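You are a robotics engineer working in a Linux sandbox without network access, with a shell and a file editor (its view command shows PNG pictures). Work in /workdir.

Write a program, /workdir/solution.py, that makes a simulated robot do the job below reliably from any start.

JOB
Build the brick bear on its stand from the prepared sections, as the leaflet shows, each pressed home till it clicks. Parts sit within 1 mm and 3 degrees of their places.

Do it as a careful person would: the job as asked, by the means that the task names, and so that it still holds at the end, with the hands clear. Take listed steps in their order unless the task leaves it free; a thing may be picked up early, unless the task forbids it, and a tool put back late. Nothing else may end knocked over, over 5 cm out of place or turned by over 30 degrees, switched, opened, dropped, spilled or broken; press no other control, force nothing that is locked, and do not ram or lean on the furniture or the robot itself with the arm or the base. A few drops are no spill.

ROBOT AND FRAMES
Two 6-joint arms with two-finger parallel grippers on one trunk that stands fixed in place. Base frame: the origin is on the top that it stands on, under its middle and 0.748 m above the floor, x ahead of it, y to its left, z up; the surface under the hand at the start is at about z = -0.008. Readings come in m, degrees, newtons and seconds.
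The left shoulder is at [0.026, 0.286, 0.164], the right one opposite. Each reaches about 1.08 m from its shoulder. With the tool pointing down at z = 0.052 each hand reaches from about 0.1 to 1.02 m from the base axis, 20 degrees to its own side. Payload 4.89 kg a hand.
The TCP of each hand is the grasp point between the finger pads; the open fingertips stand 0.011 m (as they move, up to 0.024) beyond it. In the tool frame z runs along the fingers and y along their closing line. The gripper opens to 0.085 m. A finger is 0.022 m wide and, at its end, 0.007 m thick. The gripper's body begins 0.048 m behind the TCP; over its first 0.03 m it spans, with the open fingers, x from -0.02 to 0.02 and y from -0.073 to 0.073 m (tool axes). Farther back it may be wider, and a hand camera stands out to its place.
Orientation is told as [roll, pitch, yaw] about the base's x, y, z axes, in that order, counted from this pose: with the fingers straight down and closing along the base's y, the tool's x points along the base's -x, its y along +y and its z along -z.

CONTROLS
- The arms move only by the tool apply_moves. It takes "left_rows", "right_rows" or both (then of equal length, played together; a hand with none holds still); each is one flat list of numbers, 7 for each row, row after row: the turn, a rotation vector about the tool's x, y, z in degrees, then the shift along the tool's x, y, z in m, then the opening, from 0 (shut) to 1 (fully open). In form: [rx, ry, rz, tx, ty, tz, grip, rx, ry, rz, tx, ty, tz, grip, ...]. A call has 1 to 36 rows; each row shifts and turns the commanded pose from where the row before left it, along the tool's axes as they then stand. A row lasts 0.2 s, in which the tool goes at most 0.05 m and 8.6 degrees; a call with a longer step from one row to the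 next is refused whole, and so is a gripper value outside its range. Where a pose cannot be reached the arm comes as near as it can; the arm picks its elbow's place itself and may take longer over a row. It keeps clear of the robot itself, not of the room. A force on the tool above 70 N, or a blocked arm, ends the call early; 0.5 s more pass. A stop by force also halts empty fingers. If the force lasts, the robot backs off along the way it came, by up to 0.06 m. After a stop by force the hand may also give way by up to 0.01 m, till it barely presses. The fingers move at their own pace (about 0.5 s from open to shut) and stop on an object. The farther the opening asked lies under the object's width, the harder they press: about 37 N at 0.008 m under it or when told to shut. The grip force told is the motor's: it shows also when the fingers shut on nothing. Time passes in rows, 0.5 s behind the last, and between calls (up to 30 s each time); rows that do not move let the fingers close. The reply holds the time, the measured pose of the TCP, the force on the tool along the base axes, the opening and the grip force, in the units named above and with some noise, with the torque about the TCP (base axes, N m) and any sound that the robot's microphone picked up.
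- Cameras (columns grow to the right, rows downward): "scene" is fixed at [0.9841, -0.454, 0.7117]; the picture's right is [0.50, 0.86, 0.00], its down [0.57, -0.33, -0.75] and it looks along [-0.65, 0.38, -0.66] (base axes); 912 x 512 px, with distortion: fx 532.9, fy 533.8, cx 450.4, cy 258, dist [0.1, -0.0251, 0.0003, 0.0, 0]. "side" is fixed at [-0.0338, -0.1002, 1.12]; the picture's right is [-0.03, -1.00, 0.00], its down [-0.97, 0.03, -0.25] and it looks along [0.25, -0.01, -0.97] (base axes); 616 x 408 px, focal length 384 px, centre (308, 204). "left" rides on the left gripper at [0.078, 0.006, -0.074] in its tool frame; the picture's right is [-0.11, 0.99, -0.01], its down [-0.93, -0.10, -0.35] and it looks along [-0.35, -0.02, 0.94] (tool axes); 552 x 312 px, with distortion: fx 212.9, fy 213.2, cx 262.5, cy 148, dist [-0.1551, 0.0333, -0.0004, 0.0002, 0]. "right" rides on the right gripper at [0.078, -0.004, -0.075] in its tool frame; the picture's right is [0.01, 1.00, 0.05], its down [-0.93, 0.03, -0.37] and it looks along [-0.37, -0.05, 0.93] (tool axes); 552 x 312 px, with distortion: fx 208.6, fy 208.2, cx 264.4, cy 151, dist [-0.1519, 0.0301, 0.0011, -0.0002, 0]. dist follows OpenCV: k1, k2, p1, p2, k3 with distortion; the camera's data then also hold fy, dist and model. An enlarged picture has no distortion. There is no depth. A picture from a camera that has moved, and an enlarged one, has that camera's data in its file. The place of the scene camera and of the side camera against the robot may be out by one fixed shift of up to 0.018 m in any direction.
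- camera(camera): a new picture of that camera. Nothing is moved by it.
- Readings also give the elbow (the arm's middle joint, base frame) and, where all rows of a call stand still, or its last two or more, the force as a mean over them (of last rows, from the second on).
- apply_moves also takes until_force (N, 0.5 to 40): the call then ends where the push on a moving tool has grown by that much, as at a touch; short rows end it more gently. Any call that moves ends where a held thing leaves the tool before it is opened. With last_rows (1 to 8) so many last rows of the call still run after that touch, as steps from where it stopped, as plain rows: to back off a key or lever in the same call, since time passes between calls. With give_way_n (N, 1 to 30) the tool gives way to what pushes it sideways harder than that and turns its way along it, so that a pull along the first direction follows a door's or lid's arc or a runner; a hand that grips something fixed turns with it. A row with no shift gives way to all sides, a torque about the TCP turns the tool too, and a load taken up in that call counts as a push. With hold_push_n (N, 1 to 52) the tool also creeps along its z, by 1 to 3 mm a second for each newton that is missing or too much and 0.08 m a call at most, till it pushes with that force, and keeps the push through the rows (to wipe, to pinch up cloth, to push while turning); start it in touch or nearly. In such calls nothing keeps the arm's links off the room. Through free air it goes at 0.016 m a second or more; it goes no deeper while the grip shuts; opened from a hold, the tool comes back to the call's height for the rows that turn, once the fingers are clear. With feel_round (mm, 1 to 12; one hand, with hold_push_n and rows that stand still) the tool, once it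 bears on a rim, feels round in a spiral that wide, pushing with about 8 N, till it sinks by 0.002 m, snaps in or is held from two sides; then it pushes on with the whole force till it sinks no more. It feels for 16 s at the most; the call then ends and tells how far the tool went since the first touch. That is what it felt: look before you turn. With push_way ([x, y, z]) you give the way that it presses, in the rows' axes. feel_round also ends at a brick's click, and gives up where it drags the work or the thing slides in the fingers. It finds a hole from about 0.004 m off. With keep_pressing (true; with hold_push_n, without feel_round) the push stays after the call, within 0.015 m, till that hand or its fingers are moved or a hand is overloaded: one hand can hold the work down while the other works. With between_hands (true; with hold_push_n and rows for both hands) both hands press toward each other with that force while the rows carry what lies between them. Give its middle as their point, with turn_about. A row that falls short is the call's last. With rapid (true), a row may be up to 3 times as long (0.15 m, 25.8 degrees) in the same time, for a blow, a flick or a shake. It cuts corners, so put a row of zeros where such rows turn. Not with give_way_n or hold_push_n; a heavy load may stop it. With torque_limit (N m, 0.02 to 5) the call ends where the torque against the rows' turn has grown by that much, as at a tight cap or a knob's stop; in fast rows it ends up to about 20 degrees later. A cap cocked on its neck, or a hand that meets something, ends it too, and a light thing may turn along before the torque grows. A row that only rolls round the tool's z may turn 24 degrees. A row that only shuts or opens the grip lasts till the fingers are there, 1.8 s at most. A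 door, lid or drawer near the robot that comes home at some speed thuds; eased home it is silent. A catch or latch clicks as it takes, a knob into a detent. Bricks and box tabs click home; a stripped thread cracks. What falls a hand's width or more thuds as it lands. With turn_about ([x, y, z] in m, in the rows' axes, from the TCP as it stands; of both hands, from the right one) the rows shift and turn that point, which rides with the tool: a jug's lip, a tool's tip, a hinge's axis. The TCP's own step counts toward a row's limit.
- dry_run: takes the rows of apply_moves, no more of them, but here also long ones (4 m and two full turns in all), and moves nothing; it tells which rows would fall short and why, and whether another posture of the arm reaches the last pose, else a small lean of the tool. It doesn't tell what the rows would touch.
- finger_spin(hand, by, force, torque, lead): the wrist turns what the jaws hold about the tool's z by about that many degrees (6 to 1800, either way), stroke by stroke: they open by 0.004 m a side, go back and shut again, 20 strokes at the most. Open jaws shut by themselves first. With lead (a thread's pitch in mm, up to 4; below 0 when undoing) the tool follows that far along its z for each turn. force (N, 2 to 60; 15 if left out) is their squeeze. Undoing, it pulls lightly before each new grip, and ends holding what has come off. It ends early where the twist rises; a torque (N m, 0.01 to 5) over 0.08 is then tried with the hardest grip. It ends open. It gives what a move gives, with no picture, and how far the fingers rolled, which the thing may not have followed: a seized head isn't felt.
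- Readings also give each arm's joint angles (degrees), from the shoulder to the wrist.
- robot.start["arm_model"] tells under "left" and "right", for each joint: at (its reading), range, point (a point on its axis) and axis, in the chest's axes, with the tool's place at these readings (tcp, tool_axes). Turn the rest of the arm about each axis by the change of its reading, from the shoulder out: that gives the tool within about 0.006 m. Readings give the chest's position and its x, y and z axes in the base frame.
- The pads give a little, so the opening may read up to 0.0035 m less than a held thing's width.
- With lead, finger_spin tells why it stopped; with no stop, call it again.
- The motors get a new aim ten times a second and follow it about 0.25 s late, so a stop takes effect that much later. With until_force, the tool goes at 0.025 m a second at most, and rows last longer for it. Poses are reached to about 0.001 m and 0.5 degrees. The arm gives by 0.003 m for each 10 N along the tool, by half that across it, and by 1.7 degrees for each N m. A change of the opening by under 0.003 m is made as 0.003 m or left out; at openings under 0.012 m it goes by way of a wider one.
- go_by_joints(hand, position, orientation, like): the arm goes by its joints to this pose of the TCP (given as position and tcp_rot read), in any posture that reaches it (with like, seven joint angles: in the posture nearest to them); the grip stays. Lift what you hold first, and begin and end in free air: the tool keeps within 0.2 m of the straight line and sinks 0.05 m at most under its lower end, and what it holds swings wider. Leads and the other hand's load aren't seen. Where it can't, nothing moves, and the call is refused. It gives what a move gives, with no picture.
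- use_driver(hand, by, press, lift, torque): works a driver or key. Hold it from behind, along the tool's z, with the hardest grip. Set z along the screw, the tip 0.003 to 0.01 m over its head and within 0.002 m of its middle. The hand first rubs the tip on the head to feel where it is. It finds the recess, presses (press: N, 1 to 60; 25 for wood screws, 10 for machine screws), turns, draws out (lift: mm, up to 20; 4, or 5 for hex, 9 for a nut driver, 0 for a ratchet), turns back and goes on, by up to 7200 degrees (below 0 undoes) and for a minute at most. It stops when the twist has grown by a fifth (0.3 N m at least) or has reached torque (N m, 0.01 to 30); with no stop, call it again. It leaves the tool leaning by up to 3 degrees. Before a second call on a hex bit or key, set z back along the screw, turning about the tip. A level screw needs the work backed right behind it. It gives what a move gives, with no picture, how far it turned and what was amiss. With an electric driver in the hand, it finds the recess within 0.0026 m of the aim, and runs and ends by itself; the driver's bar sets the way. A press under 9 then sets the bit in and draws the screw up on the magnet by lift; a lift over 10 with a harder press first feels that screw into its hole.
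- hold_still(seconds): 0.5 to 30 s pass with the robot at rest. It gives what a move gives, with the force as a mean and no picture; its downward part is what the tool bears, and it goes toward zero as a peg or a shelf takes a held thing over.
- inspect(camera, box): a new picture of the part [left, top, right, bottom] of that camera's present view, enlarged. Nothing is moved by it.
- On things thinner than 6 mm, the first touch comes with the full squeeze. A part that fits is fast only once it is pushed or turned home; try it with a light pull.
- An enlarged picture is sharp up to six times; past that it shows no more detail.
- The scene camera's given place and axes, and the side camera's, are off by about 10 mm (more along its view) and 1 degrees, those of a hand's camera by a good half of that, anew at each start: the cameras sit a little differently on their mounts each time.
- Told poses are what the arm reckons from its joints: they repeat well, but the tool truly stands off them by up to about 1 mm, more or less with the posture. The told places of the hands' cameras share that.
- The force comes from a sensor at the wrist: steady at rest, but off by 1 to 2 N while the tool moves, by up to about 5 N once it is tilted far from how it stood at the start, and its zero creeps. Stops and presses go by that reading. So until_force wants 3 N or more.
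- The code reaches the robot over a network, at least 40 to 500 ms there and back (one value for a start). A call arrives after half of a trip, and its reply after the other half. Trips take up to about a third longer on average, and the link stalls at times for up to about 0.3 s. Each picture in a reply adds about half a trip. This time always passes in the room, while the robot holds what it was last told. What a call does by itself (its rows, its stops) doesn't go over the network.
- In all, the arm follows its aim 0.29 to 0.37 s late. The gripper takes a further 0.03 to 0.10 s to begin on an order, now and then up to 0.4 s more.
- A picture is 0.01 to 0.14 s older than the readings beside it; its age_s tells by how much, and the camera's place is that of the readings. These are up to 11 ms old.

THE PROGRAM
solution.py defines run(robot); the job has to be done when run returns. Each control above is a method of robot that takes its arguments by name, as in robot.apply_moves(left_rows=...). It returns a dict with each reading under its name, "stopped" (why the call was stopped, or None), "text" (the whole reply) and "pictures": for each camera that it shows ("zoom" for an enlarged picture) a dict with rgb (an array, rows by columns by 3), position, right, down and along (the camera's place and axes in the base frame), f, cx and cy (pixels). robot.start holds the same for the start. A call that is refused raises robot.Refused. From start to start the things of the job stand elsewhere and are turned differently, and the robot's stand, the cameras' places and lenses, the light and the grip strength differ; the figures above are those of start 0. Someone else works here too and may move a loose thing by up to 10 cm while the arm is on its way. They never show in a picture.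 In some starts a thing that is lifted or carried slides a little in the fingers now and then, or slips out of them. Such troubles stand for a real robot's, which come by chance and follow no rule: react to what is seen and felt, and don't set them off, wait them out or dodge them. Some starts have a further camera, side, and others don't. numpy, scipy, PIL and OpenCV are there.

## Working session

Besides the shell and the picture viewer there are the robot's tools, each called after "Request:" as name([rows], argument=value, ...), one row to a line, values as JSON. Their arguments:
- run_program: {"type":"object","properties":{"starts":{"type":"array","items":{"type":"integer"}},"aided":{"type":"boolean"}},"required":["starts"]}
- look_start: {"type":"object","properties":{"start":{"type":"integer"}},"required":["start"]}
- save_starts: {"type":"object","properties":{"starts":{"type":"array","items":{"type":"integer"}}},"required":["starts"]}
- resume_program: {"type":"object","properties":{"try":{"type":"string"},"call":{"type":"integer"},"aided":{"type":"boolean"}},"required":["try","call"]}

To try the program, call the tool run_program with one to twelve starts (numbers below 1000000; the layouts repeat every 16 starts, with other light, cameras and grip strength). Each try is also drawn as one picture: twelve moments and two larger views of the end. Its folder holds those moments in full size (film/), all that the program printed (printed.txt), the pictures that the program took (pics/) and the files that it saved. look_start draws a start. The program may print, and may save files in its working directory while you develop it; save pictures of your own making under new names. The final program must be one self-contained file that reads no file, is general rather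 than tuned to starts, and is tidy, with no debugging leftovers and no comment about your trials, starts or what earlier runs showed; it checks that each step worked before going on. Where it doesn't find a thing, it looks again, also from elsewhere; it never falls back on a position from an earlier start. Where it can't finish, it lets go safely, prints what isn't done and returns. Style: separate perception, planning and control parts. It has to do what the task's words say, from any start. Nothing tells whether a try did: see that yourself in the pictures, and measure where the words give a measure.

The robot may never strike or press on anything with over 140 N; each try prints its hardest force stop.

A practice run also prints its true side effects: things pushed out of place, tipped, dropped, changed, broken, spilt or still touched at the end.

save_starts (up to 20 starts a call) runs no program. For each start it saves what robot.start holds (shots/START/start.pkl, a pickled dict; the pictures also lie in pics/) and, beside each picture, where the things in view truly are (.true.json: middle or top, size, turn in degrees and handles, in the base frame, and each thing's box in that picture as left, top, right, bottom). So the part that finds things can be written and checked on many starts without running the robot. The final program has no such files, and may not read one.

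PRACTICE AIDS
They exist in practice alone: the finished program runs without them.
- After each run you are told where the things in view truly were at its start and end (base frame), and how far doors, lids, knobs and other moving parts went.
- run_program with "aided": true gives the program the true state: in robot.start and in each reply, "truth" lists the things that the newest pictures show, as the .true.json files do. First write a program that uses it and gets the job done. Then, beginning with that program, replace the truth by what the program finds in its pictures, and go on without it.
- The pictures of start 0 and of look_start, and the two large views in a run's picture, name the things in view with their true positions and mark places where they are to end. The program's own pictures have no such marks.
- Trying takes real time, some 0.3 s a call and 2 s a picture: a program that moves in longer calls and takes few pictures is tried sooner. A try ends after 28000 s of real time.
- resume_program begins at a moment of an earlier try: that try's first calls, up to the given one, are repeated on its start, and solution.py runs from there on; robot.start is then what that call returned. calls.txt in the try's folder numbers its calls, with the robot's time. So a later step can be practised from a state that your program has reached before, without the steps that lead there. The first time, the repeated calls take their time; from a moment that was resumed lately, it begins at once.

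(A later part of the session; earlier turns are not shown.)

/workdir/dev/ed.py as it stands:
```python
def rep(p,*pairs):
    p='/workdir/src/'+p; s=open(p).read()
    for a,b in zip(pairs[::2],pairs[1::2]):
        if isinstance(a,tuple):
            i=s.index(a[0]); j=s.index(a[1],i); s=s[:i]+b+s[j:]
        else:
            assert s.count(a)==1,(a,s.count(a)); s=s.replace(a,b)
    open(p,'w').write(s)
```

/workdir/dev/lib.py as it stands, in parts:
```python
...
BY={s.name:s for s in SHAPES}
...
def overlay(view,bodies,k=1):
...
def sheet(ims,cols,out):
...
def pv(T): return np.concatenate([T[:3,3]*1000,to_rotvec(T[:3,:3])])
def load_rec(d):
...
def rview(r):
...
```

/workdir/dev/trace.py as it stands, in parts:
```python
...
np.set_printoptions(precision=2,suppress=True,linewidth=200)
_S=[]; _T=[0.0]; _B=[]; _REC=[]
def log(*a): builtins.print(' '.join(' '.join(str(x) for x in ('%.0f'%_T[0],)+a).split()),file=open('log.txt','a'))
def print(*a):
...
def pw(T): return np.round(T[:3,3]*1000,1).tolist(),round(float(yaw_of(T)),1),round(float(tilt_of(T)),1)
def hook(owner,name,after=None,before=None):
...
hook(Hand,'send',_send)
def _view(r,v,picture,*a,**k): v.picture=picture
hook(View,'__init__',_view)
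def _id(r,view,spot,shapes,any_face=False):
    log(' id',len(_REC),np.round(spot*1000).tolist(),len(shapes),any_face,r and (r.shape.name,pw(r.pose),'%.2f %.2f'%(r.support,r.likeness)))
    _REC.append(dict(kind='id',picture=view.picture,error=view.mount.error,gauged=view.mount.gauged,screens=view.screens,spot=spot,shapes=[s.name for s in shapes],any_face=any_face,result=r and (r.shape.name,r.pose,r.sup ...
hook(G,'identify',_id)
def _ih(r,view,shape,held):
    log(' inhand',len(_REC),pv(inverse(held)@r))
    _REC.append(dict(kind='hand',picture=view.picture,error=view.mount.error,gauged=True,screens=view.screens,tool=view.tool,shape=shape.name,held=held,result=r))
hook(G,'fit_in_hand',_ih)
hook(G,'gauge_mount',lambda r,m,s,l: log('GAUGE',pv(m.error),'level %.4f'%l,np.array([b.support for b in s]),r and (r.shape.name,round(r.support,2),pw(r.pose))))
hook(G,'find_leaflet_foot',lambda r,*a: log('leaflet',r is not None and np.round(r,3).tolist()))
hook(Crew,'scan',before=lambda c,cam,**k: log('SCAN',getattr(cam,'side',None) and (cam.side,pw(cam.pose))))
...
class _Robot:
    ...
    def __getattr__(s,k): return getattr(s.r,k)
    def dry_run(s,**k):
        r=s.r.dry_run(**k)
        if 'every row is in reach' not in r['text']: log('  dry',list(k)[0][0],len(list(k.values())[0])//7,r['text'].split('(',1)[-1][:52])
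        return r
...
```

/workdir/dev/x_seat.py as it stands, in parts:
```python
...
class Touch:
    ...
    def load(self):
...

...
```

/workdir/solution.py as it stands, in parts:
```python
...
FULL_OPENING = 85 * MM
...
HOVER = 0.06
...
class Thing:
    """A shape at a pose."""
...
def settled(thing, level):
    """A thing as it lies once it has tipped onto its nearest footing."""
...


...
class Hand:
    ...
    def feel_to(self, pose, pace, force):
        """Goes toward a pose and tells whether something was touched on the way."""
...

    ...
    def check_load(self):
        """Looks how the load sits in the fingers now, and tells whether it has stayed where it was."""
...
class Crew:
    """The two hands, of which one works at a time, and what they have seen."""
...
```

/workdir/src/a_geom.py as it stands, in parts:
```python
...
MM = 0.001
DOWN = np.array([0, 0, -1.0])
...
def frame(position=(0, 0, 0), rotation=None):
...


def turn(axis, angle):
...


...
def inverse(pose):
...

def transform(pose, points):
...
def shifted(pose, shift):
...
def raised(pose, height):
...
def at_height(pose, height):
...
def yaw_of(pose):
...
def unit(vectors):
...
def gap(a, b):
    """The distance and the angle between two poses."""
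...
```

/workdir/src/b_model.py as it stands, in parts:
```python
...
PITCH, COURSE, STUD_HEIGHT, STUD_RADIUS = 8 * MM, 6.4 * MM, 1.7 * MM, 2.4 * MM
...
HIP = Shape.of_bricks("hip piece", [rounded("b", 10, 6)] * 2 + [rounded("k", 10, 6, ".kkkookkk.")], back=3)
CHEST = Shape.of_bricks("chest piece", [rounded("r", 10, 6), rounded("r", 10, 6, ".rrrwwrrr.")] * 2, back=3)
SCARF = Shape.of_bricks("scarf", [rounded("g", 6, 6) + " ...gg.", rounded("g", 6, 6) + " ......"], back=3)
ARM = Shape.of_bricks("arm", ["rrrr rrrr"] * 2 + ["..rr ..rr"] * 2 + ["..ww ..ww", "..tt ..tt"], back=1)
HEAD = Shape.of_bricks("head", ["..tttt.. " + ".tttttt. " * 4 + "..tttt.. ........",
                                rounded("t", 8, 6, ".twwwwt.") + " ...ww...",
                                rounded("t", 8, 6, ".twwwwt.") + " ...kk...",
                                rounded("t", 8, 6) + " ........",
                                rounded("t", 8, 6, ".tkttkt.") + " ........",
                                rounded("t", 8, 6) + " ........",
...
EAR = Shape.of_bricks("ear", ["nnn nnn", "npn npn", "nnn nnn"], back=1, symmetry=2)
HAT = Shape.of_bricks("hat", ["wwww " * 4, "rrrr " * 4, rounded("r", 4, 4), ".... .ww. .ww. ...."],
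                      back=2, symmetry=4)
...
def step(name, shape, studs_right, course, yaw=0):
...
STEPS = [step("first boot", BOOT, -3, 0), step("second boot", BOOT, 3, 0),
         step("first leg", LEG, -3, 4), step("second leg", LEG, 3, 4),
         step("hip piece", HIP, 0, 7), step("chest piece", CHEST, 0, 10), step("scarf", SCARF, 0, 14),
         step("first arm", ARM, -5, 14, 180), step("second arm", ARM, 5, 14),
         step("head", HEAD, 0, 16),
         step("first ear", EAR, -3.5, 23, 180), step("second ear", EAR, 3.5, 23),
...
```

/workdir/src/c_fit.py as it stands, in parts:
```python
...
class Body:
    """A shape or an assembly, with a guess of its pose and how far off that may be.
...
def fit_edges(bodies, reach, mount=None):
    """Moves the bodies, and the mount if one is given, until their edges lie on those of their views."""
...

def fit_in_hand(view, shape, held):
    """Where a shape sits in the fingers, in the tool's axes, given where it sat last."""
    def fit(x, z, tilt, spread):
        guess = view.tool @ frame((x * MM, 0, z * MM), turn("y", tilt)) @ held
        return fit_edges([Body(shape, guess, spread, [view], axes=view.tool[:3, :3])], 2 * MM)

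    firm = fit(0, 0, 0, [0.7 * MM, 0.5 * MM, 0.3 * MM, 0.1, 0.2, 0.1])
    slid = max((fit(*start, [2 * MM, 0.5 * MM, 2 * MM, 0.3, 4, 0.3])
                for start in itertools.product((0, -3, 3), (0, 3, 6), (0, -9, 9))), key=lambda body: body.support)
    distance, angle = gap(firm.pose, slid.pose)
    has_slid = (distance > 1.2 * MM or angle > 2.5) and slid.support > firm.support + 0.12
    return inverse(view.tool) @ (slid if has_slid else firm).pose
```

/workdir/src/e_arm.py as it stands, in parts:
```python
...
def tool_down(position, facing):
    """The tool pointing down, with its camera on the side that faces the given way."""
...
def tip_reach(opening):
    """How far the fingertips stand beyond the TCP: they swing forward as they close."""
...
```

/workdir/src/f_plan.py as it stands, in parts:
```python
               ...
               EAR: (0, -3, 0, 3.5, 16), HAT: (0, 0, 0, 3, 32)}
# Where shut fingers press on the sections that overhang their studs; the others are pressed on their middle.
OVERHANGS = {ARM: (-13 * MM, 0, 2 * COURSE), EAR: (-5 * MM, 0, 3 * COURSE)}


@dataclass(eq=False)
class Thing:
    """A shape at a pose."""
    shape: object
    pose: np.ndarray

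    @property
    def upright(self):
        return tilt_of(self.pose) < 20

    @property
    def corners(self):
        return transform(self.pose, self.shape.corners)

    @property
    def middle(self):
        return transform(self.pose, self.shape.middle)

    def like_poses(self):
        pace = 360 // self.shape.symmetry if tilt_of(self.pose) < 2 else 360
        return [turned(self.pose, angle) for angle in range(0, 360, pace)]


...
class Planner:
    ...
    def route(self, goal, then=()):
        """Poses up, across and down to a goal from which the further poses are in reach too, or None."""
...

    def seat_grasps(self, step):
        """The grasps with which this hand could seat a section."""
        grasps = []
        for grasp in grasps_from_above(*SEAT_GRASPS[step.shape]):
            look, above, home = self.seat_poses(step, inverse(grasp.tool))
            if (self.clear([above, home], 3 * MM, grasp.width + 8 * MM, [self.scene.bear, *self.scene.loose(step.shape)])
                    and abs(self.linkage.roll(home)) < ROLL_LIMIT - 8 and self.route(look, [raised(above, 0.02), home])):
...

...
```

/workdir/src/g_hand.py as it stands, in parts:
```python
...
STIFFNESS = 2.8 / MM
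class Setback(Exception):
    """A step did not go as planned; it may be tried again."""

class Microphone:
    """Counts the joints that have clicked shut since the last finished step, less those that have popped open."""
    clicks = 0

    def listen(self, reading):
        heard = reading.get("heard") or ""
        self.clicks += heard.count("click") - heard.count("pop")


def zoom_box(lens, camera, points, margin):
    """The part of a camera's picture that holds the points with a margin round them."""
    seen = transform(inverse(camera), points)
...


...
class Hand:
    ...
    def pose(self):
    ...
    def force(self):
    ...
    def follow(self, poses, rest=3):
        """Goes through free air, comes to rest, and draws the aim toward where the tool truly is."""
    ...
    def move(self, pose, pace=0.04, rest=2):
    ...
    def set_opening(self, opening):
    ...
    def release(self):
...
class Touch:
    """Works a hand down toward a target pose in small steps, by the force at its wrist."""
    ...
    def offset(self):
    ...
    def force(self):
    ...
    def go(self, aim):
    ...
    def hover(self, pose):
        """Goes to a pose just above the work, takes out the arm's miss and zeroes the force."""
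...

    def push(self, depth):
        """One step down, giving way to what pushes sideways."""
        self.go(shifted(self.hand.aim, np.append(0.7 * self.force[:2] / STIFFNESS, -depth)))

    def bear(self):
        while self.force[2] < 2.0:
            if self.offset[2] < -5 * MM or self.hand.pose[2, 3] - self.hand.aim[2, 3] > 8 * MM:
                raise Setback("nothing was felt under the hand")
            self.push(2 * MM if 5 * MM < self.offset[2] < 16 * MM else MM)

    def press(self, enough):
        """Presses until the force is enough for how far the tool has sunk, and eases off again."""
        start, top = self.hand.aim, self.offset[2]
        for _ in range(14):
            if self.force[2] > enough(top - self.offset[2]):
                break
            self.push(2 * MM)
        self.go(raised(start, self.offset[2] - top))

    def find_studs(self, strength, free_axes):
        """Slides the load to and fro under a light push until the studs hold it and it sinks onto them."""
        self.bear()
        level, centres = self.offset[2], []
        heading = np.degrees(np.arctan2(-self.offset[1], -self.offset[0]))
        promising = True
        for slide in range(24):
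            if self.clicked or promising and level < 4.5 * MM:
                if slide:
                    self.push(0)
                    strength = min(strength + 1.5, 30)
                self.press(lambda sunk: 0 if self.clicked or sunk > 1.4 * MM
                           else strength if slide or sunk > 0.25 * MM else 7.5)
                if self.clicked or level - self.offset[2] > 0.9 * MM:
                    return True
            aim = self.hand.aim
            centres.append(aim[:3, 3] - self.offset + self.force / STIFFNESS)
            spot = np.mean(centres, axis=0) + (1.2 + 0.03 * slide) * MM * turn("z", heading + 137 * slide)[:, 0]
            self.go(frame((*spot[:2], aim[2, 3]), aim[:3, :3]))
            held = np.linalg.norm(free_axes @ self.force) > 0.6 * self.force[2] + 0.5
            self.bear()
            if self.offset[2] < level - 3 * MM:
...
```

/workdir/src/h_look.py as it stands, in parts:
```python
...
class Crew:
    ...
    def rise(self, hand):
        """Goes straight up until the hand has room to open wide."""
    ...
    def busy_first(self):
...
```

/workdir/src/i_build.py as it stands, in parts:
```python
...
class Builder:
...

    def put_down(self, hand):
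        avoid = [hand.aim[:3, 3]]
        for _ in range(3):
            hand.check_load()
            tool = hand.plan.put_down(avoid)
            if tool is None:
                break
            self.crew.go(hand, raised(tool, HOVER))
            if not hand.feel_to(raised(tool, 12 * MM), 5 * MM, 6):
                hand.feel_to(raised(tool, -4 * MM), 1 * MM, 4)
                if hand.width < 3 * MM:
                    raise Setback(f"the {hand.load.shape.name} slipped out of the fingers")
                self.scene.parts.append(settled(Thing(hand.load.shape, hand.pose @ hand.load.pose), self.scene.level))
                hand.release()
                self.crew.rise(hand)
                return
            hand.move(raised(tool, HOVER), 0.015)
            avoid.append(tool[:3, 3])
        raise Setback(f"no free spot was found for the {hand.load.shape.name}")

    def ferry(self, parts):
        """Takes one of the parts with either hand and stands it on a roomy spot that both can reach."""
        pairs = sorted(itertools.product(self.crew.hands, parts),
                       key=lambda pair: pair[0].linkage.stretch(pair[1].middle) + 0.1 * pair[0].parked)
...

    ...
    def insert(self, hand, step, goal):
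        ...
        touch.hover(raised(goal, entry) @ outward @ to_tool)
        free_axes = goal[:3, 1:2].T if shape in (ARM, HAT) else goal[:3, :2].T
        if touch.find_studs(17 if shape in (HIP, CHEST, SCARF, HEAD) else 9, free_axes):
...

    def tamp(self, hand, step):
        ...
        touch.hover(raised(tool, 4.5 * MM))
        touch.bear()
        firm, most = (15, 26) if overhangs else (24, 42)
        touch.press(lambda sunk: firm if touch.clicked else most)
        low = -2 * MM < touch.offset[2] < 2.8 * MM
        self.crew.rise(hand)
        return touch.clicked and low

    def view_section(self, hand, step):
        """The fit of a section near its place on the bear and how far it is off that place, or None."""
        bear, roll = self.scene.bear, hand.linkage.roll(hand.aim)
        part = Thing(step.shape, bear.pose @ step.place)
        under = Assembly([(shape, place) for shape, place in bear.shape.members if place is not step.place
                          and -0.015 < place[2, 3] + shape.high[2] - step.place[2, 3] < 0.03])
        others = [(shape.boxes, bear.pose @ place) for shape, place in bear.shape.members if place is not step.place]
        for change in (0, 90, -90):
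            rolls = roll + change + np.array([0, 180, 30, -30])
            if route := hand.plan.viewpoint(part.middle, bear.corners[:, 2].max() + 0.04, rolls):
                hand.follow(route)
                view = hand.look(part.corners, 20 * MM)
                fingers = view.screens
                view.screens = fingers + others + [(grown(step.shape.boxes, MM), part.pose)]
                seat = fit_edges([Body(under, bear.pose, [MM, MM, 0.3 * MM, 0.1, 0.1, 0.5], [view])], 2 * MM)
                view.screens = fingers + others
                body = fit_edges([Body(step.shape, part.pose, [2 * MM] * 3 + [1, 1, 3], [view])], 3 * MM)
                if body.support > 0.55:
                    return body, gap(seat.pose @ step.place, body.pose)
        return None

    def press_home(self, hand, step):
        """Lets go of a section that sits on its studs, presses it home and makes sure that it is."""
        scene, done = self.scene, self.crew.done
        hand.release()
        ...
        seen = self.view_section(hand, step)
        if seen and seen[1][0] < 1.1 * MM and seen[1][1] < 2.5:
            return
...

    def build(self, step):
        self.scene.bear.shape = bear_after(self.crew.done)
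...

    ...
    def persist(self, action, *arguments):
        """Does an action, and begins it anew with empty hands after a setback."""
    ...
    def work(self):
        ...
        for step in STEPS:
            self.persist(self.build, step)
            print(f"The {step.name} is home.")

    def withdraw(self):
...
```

```bash
cd /workdir && cat > /tmp/e1.py <<'EOF'
exec(open('/workdir/dev/ed.py').read())
rep('g_hand.py',
('class Microphone:','def zoom_box'),
'''class Microphone:
    """Counts the joints that have clicked shut since the last finished step, less those that have popped open."""
    clicks, popped = 0, False

    def listen(self, reading):
        heard = reading.get("heard") or ""
        self.clicks += heard.count("click") - heard.count("pop")
        self.popped |= "pop" in heard


''')
s=open('/workdir/src/g_hand.py').read()
i=s.index('    def push(self, depth):')
s=s[:i]+'''    def push(self, depth):
        """One step down, giving way to what pushes sideways."""
        self.go(shifted(self.hand.aim, self.give + depth * DOWN))

    def bear(self):
        """Comes to rest on the work with a light push."""
        if self.force[2] > 4.4:
            self.push(-MM)
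        while self.force[2] < 1.7:
            if self.offset[2] < -5 * MM or self.hand.pose[2, 3] - self.hand.aim[2, 3] > 8 * MM:
                raise Setback("nothing was felt under the hand")
            self.push(2 * MM if 5 * MM < self.offset[2] < 16 * MM else MM)

    def press(self, enough):
        """Presses until the force is enough for how far the tool has sunk, and eases off again."""
        start, top = self.hand.aim, self.offset[2]
        for _ in range(16):
            lack = enough(top - self.offset[2]) - self.force[2]
            if lack < 0:
                break
            self.push(2 * MM if lack > 3 else MM)
        self.go(raised(start, self.offset[2] - top))

    def back_off(self, height):
        """Rises to a height above the target without dragging on what stands beside the load."""
        self.push(0)
        for _ in range(int((height - self.offset[2]) / (2 * MM)) + 2):
            self.push(-2 * MM)

    def slides(self, axes, telling_axes):
        """Drags the load to and fro along the axes, farther each time, and yields whether it was held back."""
        along, centres = axes.T @ axes, []
        direction = unit(along @ -self.offset)
        for slide in range(24):
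            aim = self.hand.aim[:3, 3]
            centres.append(aim - self.offset + self.force / STIFFNESS)
            radius = (1.0 + 0.1 * self.force[2] + 0.08 * slide / len(axes)) * MM
            way = along @ (np.mean(centres, axis=0) + radius * direction - aim)
            count = int(np.linalg.norm(way) / MM) + 1
            for _ in range(count):
                self.go(shifted(self.hand.aim, way / count + self.give - along @ self.give))
                held = np.linalg.norm(telling_axes @ self.force) > 0.6 * self.force[2] + 0.5 or self.force[2] < 0.6
                if held:
                    break
            self.bear()
            yield held
            direction = turn("z", 137 if len(axes) > 1 else 180) @ direction

    def find_gap(self, axes):
        """Slides the load off what it has come down on, and tells whether it then went down beside it."""
        return self.offset[2] < 4.5 * MM or any(self.offset[2] < 4.5 * MM for _ in self.slides(axes, axes))

    def find_studs(self, strength, axes, telling_axes):
        """Slides the load under a light push, and tries by pressing whether it sinks onto its studs."""
        level = self.offset[2]
        for tries, held in enumerate(itertools.chain([False], self.slides(axes, telling_axes))):
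            hard = strength * min(1 + 0.08 * tries, 1.5)
            self.press(lambda sunk: 0 if self.clicked or sunk > 1.4 * MM
                       else hard if held or self.offset[2] < level - 0.3 * MM else 7.5)
            if self.clicked or self.offset[2] < min(level - 0.9 * MM, 1.1 * MM):
                return True
        return False
'''
open('/workdir/src/g_hand.py','w').write(s)
rep('g_hand.py','''    @property
    def clicked(self):''','''    @property
    def give(self):
        """The level shift that takes most of the sideways force off the tool."""
        return 0.7 * self.force * (1, 1, 0) / STIFFNESS * (np.linalg.norm(self.force) > 1.5)

    @property
    def clicked(self):''',
'''    def bear(self):
        """Comes''','''    def bear(self):
        """Comes''')
rep('f_plan.py',
('# Where shut fingers press','\n\n\n@dataclass'),
'''# Where shut fingers press on the sections that overhang their studs; the others are pressed on their middle.
OVERHANGS = {ARM: (-13 * MM, 0, 2 * COURSE), EAR: (-4 * MM, 0, 3 * COURSE)}''')
rep('i_build.py',
('        free_axes = goal','    def view_section'),
'''        touch.bear()
        sideways, forward, both = goal[:3, :1].T, goal[:3, 1:2].T, goal[:3, :2].T
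        if touch.find_gap(sideways) and touch.find_studs(17 if shape in (HIP, CHEST, SCARF, HEAD) else 9,
                                                         forward if shape is HAT else both,
                                                         forward if shape in (ARM, HAT) else both):
            return True
        touch.back_off(entry)
        hand.move(at_height(hand.aim, (above @ to_tool)[2, 3]), 5 * MM)
        return False

    def tamp(self, hand, step):
        """Presses a section home from above with shut fingers, and tells whether it then lies as low as it should."""
        tool = hand.plan.tamp_pose(step, yaw_of(hand.aim))
        hand.move(at_height(hand.aim, max(tool[2, 3] + 5 * MM, hand.aim[2, 3])), 0.012, rest=0)
        hand.move(at_height(tool, hand.aim[2, 3]), rest=1)
        hand.set_opening(0)
        if hand.width > 3 * MM:
            hand.release()
            self.crew.rise(hand)
            return False
        touch, home = Touch(hand, tool), False
        firm, most = (15, 26) if step.shape in OVERHANGS else (24, 40)
        with suppress(Setback):
            touch.hover(raised(tool, 4 * MM))
            touch.bear()
            touch.press(lambda sunk: firm if touch.clicked and not self.crew.microphone.popped else most)
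            home = -2.5 * MM < touch.offset[2] < (1.2 * MM if touch.clicked else 0.7 * MM)
        self.crew.rise(hand)
        return home

''')
EOF
python3 /tmp/e1.py; grep -n "STUD_HEIGHT" src/*.py
```

```text
src/b_model.py:6:PITCH, COURSE, STUD_HEIGHT, STUD_RADIUS = 8 * MM, 6.4 * MM, 1.7 * MM, 2.4 * MM
```

```bash
cd /workdir && cat > /tmp/e2.py <<'EOF'
exec(open('/workdir/dev/ed.py').read())
rep('g_hand.py','clicks, popped = 0, False','clicks, pops = 0, 0','self.popped |= "pop" in heard','self.pops += heard.count("pop")','level - 0.3 * MM else','level - 0.25 * MM else')
rep('f_plan.py',
('# Where shut fingers press','\n\n\n@dataclass'),
'''# Where shut fingers press on a section if not on the studs in its middle: over the joint, where it overhangs.
TAMP_SPOTS = {ARM: (-13 * MM, 0, 2 * COURSE), EAR: (-4 * MM, 0, 3 * COURSE), HAT: (0, 0, 4 * COURSE)}''',
'    def seat_grasps(self, step):','''    def tamp_pose(self, step, facing):
        """The tool's pose with its shut fingertips on a section that is home."""
        spot = TAMP_SPOTS.get(step.shape, (0, 0, step.shape.high[2] + STUD_HEIGHT))
        return raised(tool_down(transform(self.scene.bear.pose @ step.place, spot), facing), tip_reach(0))

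    def seat_grasps(self, step):''')
rep('i_build.py','if step.shape in OVERHANGS else','if step.shape in (ARM, EAR) else','microphone.popped','microphone.pops',
'        if seen and seen[1][0] < 1.1 * MM and seen[1][1] < 2.5:','        if seen and self.crew.microphone.clicks > 0 and seen[1][0] < 1.5 * MM and seen[1][1] < 3:',
'    def build(self, step):','''    def press_again(self, step):
        """Presses once more on a section that its neighbour may have loosened, with the fingers clear of that one."""
        hand = self.crew.busy_first()[0]
        for facing in yaw_of(self.scene.bear.pose) + np.array([90, -90, 0, 180]):
            tool = hand.plan.tamp_pose(step, facing)
            if route := hand.plan.route(raised(tool, 0.02), [tool]):
                hand.follow(route)
                if self.tamp(hand, step):
                    return
        raise Setback(f"the {step.name} may have come loose")

    def build(self, step):''',
'''            self.persist(self.build, step)
            print(f"The {step.name} is home.")
''','''            pops = crew.microphone.pops
            self.persist(self.build, step)
            print(f"The {step.name} is home.")
            if step.shape is HAT and crew.microphone.pops > pops:
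                for ear in (step for step in STEPS if step.shape is EAR):
                    self.press_again(ear)
''')
EOF
python3 /tmp/e2.py; cat > dev/t_hand.py <<'EOF'
exec(open('/workdir/dev/lib.py').read())
S={}
for d in sys.argv[1:]:
    d=os.path.basename(d)
    for i,r in enumerate(load_rec(d)):
        if r['kind']!='hand': continue
        v=rview(r); s=BY[r['shape']]
        b=fit_edges([Body(s,v.tool@r['result'],[0.3*MM]*3+[.1,.2,.1],[v],axes=v.tool[:3,:3])],MM)
        S.setdefault(s.name,[]).append((b.support,d[-2:]+':%d'%i))
for k,v in S.items():
    v.sort(); print(k,len(v),'med %.2f'%v[len(v)//2][0],' '.join('%.2f(%s)'%x for x in v[:7]))
EOF
time python3 dev/t_hand.py runs/029_*
```

```text
boot 46 med 0.74 0.63(17:34) 0.63(17:26) 0.65(26:32) 0.66(28:29) 0.67(17:30) 0.68(24:37) 0.69(17:31)
ear 50 med 0.63 0.43(17:62) 0.44(t3:106) 0.46(24:76) 0.46(18:66) 0.47(t3:104) 0.50(24:77) 0.51(26:64)
leg 47 med 0.79 0.63(18:40) 0.68(26:41) 0.69(t3:69) 0.71(21:33) 0.72(21:34) 0.72(29:35) 0.72(31:45)
hip piece 49 med 0.65 0.01(t3:51) 0.19(t3:39) 0.20(t3:33) 0.20(t3:31) 0.20(t3:37) 0.20(t3:35) 0.20(t3:38)
chest piece 25 med 0.80 0.61(t3:84) 0.63(t3:85) 0.69(17:46) 0.69(17:45) 0.70(24:55) 0.73(24:54) 0.74(31:54)
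scarf 27 med 0.83 0.70(21:43) 0.73(28:49) 0.76(31:57) 0.76(24:58) 0.78(29:69) 0.80(18:50) 0.80(18:49)
arm 52 med 0.67 0.32(24:61) 0.39(31:60) 0.40(31:63) 0.40(24:60) 0.42(29:72) 0.43(28:56) 0.45(28:55)
head 26 med 0.72 0.62(31:67) 0.65(17:59) 0.67(26:60) 0.67(31:66) 0.68(24:71) 0.68(26:61) 0.70(28:63)
hat 37 med 0.65 0.55(31:76) 0.58(31:80) 0.59(31:83) 0.59(31:81) 0.59(31:77) 0.60(31:75) 0.60(31:84)
real	0m5.263s
user	0m5.189s
sys	0m0.156s
```

```bash
cd /workdir && cat > /tmp/e3.py <<'EOF'
exec(open('/workdir/dev/ed.py').read())
s=open('/workdir/src/c_fit.py').read()
s=s[:s.index('def fit_in_hand')]+'''def fit_in_hand(view, shape, held):
    """Where a shape sits in the fingers, in the tool's axes: where it sat last, unless it has clearly slid or swung."""
    def fit(xs, zs, tilts, spread):
        pads = frame((0, 0, 12 * MM))
        guesses = (view.tool @ pads @ frame((x * MM, 0, z * MM), turn("y", tilt)) @ inverse(pads) @ held
                   for x, z, tilt in itertools.product(xs, zs, tilts))
        return max((fit_edges([Body(shape, guess, spread, [view], axes=view.tool[:3, :3])], 2 * MM)
                    for guess in guesses), key=lambda body: body.support)

    firm = fit([0], [0], [0], [0.7 * MM, 0.5 * MM, 0.3 * MM, 0.1, 0.2, 0.1])
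    slid = fit((0, -3, 3), (0, 3, 6), (0, -9, 9), [2 * MM, 0.5 * MM, 2 * MM, 0.3, 4, 0.3])
    distance, angle = gap(firm.pose, slid.pose)
    best = slid if (distance > 1.2 * MM or angle > 2.5) and slid.support > firm.support + 0.12 else firm
    if best.support < 0.45:
        swung = fit((0, -6, 6), (0, 6, 12), range(-90, 91, 10), [4 * MM, 0.5 * MM, 4 * MM, 0.3, 8, 0.3])
        best = swung if swung.support > best.support + 0.2 else best
    return inverse(view.tool) @ best.pose
'''
open('/workdir/src/c_fit.py','w').write(s)
EOF
python3 /tmp/e3.py; cat > dev/t_hand2.py <<'EOF'
exec(open('/workdir/dev/lib.py').read())
ims=[]
for d in sys.argv[1:]:
    d=os.path.basename(d)
    for i,r in enumerate(load_rec(d)):
        if r['kind']!='hand': continue
        v=rview(r); s=BY[r['shape']]
        b=fit_edges([Body(s,v.tool@r['result'],[0.3*MM]*3+[.1,.2,.1],[v],axes=v.tool[:3,:3])],MM)
        if b.support<0.47:
            t=time.time(); h=fit_in_hand(v,s,r['held']); t=time.time()-t
            c=fit_edges([Body(s,v.tool@h,[0.3*MM]*3+[.1,.2,.1],[v],axes=v.tool[:3,:3])],MM)
            print(d,i,s.name,'%.2f %.2f %.1fs'%(b.support,c.support,t),pv(inverse(r['held'])@h))
            if s is HIP and len(ims)<4 and i%3==0: ims.append(overlay(v,[c]))
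sheet(ims,2,'/tmp/r.png')
EOF
time python3 dev/t_hand2.py runs/029_*
```

```text
029_start17 62 ear 0.43 0.43 1.1s [-0.01  0.   -0.02  0.   -0.   -0.  ]
029_start18 66 ear 0.46 0.70 0.2s [-2.25  0.02  1.36  0.    2.69 -0.  ]
029_start24 60 arm 0.40 0.40 1.3s [-0.12  0.09 -0.13 -0.   -0.02  0.  ]
029_start24 61 arm 0.32 0.32 1.2s [-0.25 -0.   -0.05 -0.   -0.    0.  ]
029_start24 76 ear 0.46 0.46 0.2s [ 0.03  0.02 -0.02 -0.   -0.    0.  ]
029_start28 55 arm 0.45 0.45 1.3s [ 1.89  0.23 -1.08 -0.03 -1.24 -0.  ]
029_start28 56 arm 0.43 0.43 1.3s [-0.05  0.11  0.04  0.   -0.   -0.  ]
029_start29 72 arm 0.42 0.42 1.3s [-0.06  0.01  0.02  0.    0.01 -0.  ]
029_start3 28 hip piece 0.25 0.70 1.7s [-8.72 -0.39 -2.38 -0.27 44.13 -0.17]
029_start3 29 hip piece 0.24 0.69 1.7s [-9.12 -0.54 -2.   -0.14 46.32 -0.12]
029_start3 30 hip piece 0.21 0.66 1.7s [-9.23 -0.58 -2.13 -0.13 45.63 -0.14]
029_start3 31 hip piece 0.20 0.67 1.7s [-8.92 -0.79 -2.28 -0.13 44.53  0.01]
029_start3 32 hip piece 0.21 0.70 1.8s [-8.82 -0.94 -1.87 -0.05 45.14 -0.12]
029_start3 33 hip piece 0.20 0.67 1.8s [-8.83 -1.14 -1.92 -0.03 44.85 -0.11]
029_start3 34 hip piece 0.22 0.69 1.8s [-8.77 -1.07 -2.16 -0.08 44.35 -0.03]
029_start3 35 hip piece 0.20 0.69 1.8s [-8.66 -1.02 -2.1  -0.07 43.8  -0.02]
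029_start3 36 hip piece 0.28 0.65 1.7s [-8.57 -0.95 -1.77  0.02 44.38 -0.13]
029_start3 37 hip piece 0.20 0.70 1.8s [-8.69 -1.18 -2.37 -0.03 43.58 -0.  ]
029_start3 38 hip piece 0.20 0.68 1.7s [-8.44 -1.16 -2.02  0.03 42.83 -0.06]
029_start3 39 hip piece 0.19 0.72 1.8s [-8.32 -1.16 -2.22  0.03 42.47 -0.02]
029_start3 40 hip piece 0.22 0.74 1.7s [-8.65 -1.14 -3.93  0.05 44.09  0.13]
029_start3 41 hip piece 0.23 0.73 1.7s [-10.19  -1.35  -7.21   0.05  47.42   0.07]
029_start3 42 hip piece 0.23 0.74 1.7s [-9.64 -1.28 -3.68  0.02 43.59  0.06]
029_start3 43 hip piece 0.23 0.73 1.7s [-9.58 -1.3  -3.62  0.04 43.51  0.07]
029_start3 44 hip piece 0.24 0.47 1.7s [-31.97   0.09  14.4    0.12  93.85   0.05]
029_start3 45 hip piece 0.21 0.73 1.7s [-9.55 -1.21 -3.58  0.02 43.46  0.08]
029_start3 46 hip piece 0.24 0.79 1.7s [-9.54 -1.2  -2.9   0.09 44.32  0.01]
029_start3 47 hip piece 0.24 0.79 1.6s [-9.51 -1.14 -2.83  0.05 44.37 -0.02]
029_start3 48 hip piece 0.23 0.74 1.7s [-9.54 -1.05 -3.53  0.04 43.36  0.06]
029_start3 49 hip piece 0.23 0.78 1.7s [-9.48 -1.07 -2.86  0.09 44.17 -0.02]
029_start3 50 hip piece 0.24 0.80 1.6s [-9.46 -1.11 -2.72  0.03 44.29  0.06]
029_start3 51 hip piece 0.01 0.23 1.4s [-26.89   0.08  12.87   0.25  90.83  -0.08]
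029_start3 91 arm 0.47 0.47 0.2s [ 0.04 -0.12 -0.    0.   -0.01  0.  ]
029_start3 104 ear 0.47 0.47 0.1s [-0.15 -0.03 -0.03 -0.   -0.    0.  ]
029_start3 106 ear 0.44 0.44 1.0s [-0.07  0.01 -0.03 -0.    0.    0.  ]
029_start31 60 arm 0.39 0.39 1.3s [-0.11 -0.02  0.02 -0.    0.    0.  ]
029_start31 63 arm 0.40 0.40 1.3s [-0.44  0.02 -0.07  0.   -0.01  0.  ]
real	0m58.176s
user	0m58.271s
sys	0m0.092s
```

```bash
cd /workdir && cat > /tmp/e4.py <<'EOF'
exec(open('/workdir/dev/ed.py').read())
rep('i_build.py',('    def put_down(self, hand):','    def ferry'),
'''    def put_down(self, hand):
        """Stands the load on a free spot. It tries another where it touches early, as it may on an unseen thing."""
        avoid = [hand.aim[:3, 3]]
        for last_try in (False, False, True):
            hand.check_load()
            tool = hand.plan.put_down(avoid)
            if tool is None:
                break
            self.crew.go(hand, raised(tool, HOVER))
            if not hand.feel_to(raised(tool, 12 * MM), 5 * MM, 6):
                hand.feel_to(raised(tool, -4 * MM), 1 * MM, 4)
            elif not last_try:
                hand.move(raised(tool, HOVER), 0.015)
                avoid.append(tool[:3, 3])
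                continue
            if hand.width < 3 * MM:
                raise Setback(f"the {hand.load.shape.name} slipped out of the fingers")
            self.scene.parts.append(settled(Thing(hand.load.shape, hand.pose @ hand.load.pose), self.scene.level))
            hand.release()
            return self.crew.rise(hand)
        raise Setback(f"no free spot was found for the {hand.load.shape.name}")

''')
EOF
python3 /tmp/e4.py
python3 - <<'EOF'
s=open('/workdir/dev/trace.py').read()
s=s.replace("""    def dry_run(s,**k):""","""    def inspect(s,**k):
        r=s.r.inspect(**k); _TR[0]=r.get('truth'); return r
    def camera(s,**k):
        r=s.r.camera(**k); _TR[0]=r.get('truth'); return r
    def dry_run(s,**k):""")
s=s.replace("_S=[]; _T","_TR=[None]; _S=[]; _T")
s=s.replace("def _view(r,v,picture,*a,**k): v.picture=picture","def _view(r,v,picture,*a,**k): v.picture=picture; v.truth=_TR[0]")
s=s.replace("_REC.append(dict(kind='id',","sc=_B[0].scene\n    _REC.append(dict(kind='id',truth=view.truth,t=_T[0],level=sc.level,bear=sc.bear and sc.bear.pose,parts=[(p.shape.name,p.pose) for p in sc.parts],")
s=s.replace("hook(G,'identify',_id)","""hook(G,'identify',_id)
def _ss(r,view,level,solids,*a):
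    if _B[0].crew.hands[0].mount.gauged and _B[0].crew.hands[1].mount.gauged:
        log(' spots',len(_REC),len(r)); sc=_B[0].scene
        if not _REC or not any(d['picture'] is view.picture for d in _REC[-30:]):
            _REC.append(dict(kind='scan',truth=view.truth,t=_T[0],level=level,bear=sc.bear and sc.bear.pose,parts=[(p.shape.name,p.pose) for p in sc.parts],picture=view.picture,error=view.mount.error,gauged=view.mount.gauged,screens=view.screens,solids=solids,result=r,done=_B[0].crew.done))
hook(G,'strange_spots',_ss)""")
open('/workdir/dev/trace.py','w').write(s)
EOF
cat > dev/drops.py <<'EOF'

# ---- development: lets parts fall on purpose, to practise the recovery
_RNG=[None]; _DROPPED=set()
_go0=Crew.go
def _dropgo(c,hand,pose):
    if _RNG[0] is None: _RNG[0]=np.random.default_rng(int(abs(hand.robot.start['left_position'][0])*1e4)+SEED)
    rng=_RNG[0]
    if hand.load and sys._getframe(1).f_code.co_name=='sight_seat' and c.done not in _DROPPED:
        _DROPPED.add(c.done)
        route=hand.plan.route(pose)
        if route and rng.random()<P_DROP:
            k=min(int(rng.integers(2,22)),len(route),30)
            route=route+route[-1:]*5
            rows=hand.rows(route[:k+4]); v=list(rows.values())[0]
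            for i in range(k,k+4): v[7*i+6]=min((hand.width+6*MM)/FULL_OPENING,1)
            hand.reading=hand.robot.apply_moves(**rows); hand.aim=hand.pose if hand.reading['stopped'] else route[k+3]
            log('DROP',hand.load.shape.name,pw(route[k])[0],hand.reading.get('heard'))
            hand.set_opening(0)
            raise Setback('dropped on purpose')
    _go0(c,hand,pose)
Crew.go=_dropgo
SEED,P_DROP=0,0.6
EOF
cat src/*.py dev/trace.py dev/drops.py > solution.py; python3 -c "import solution"
```

```text
(no output)
```

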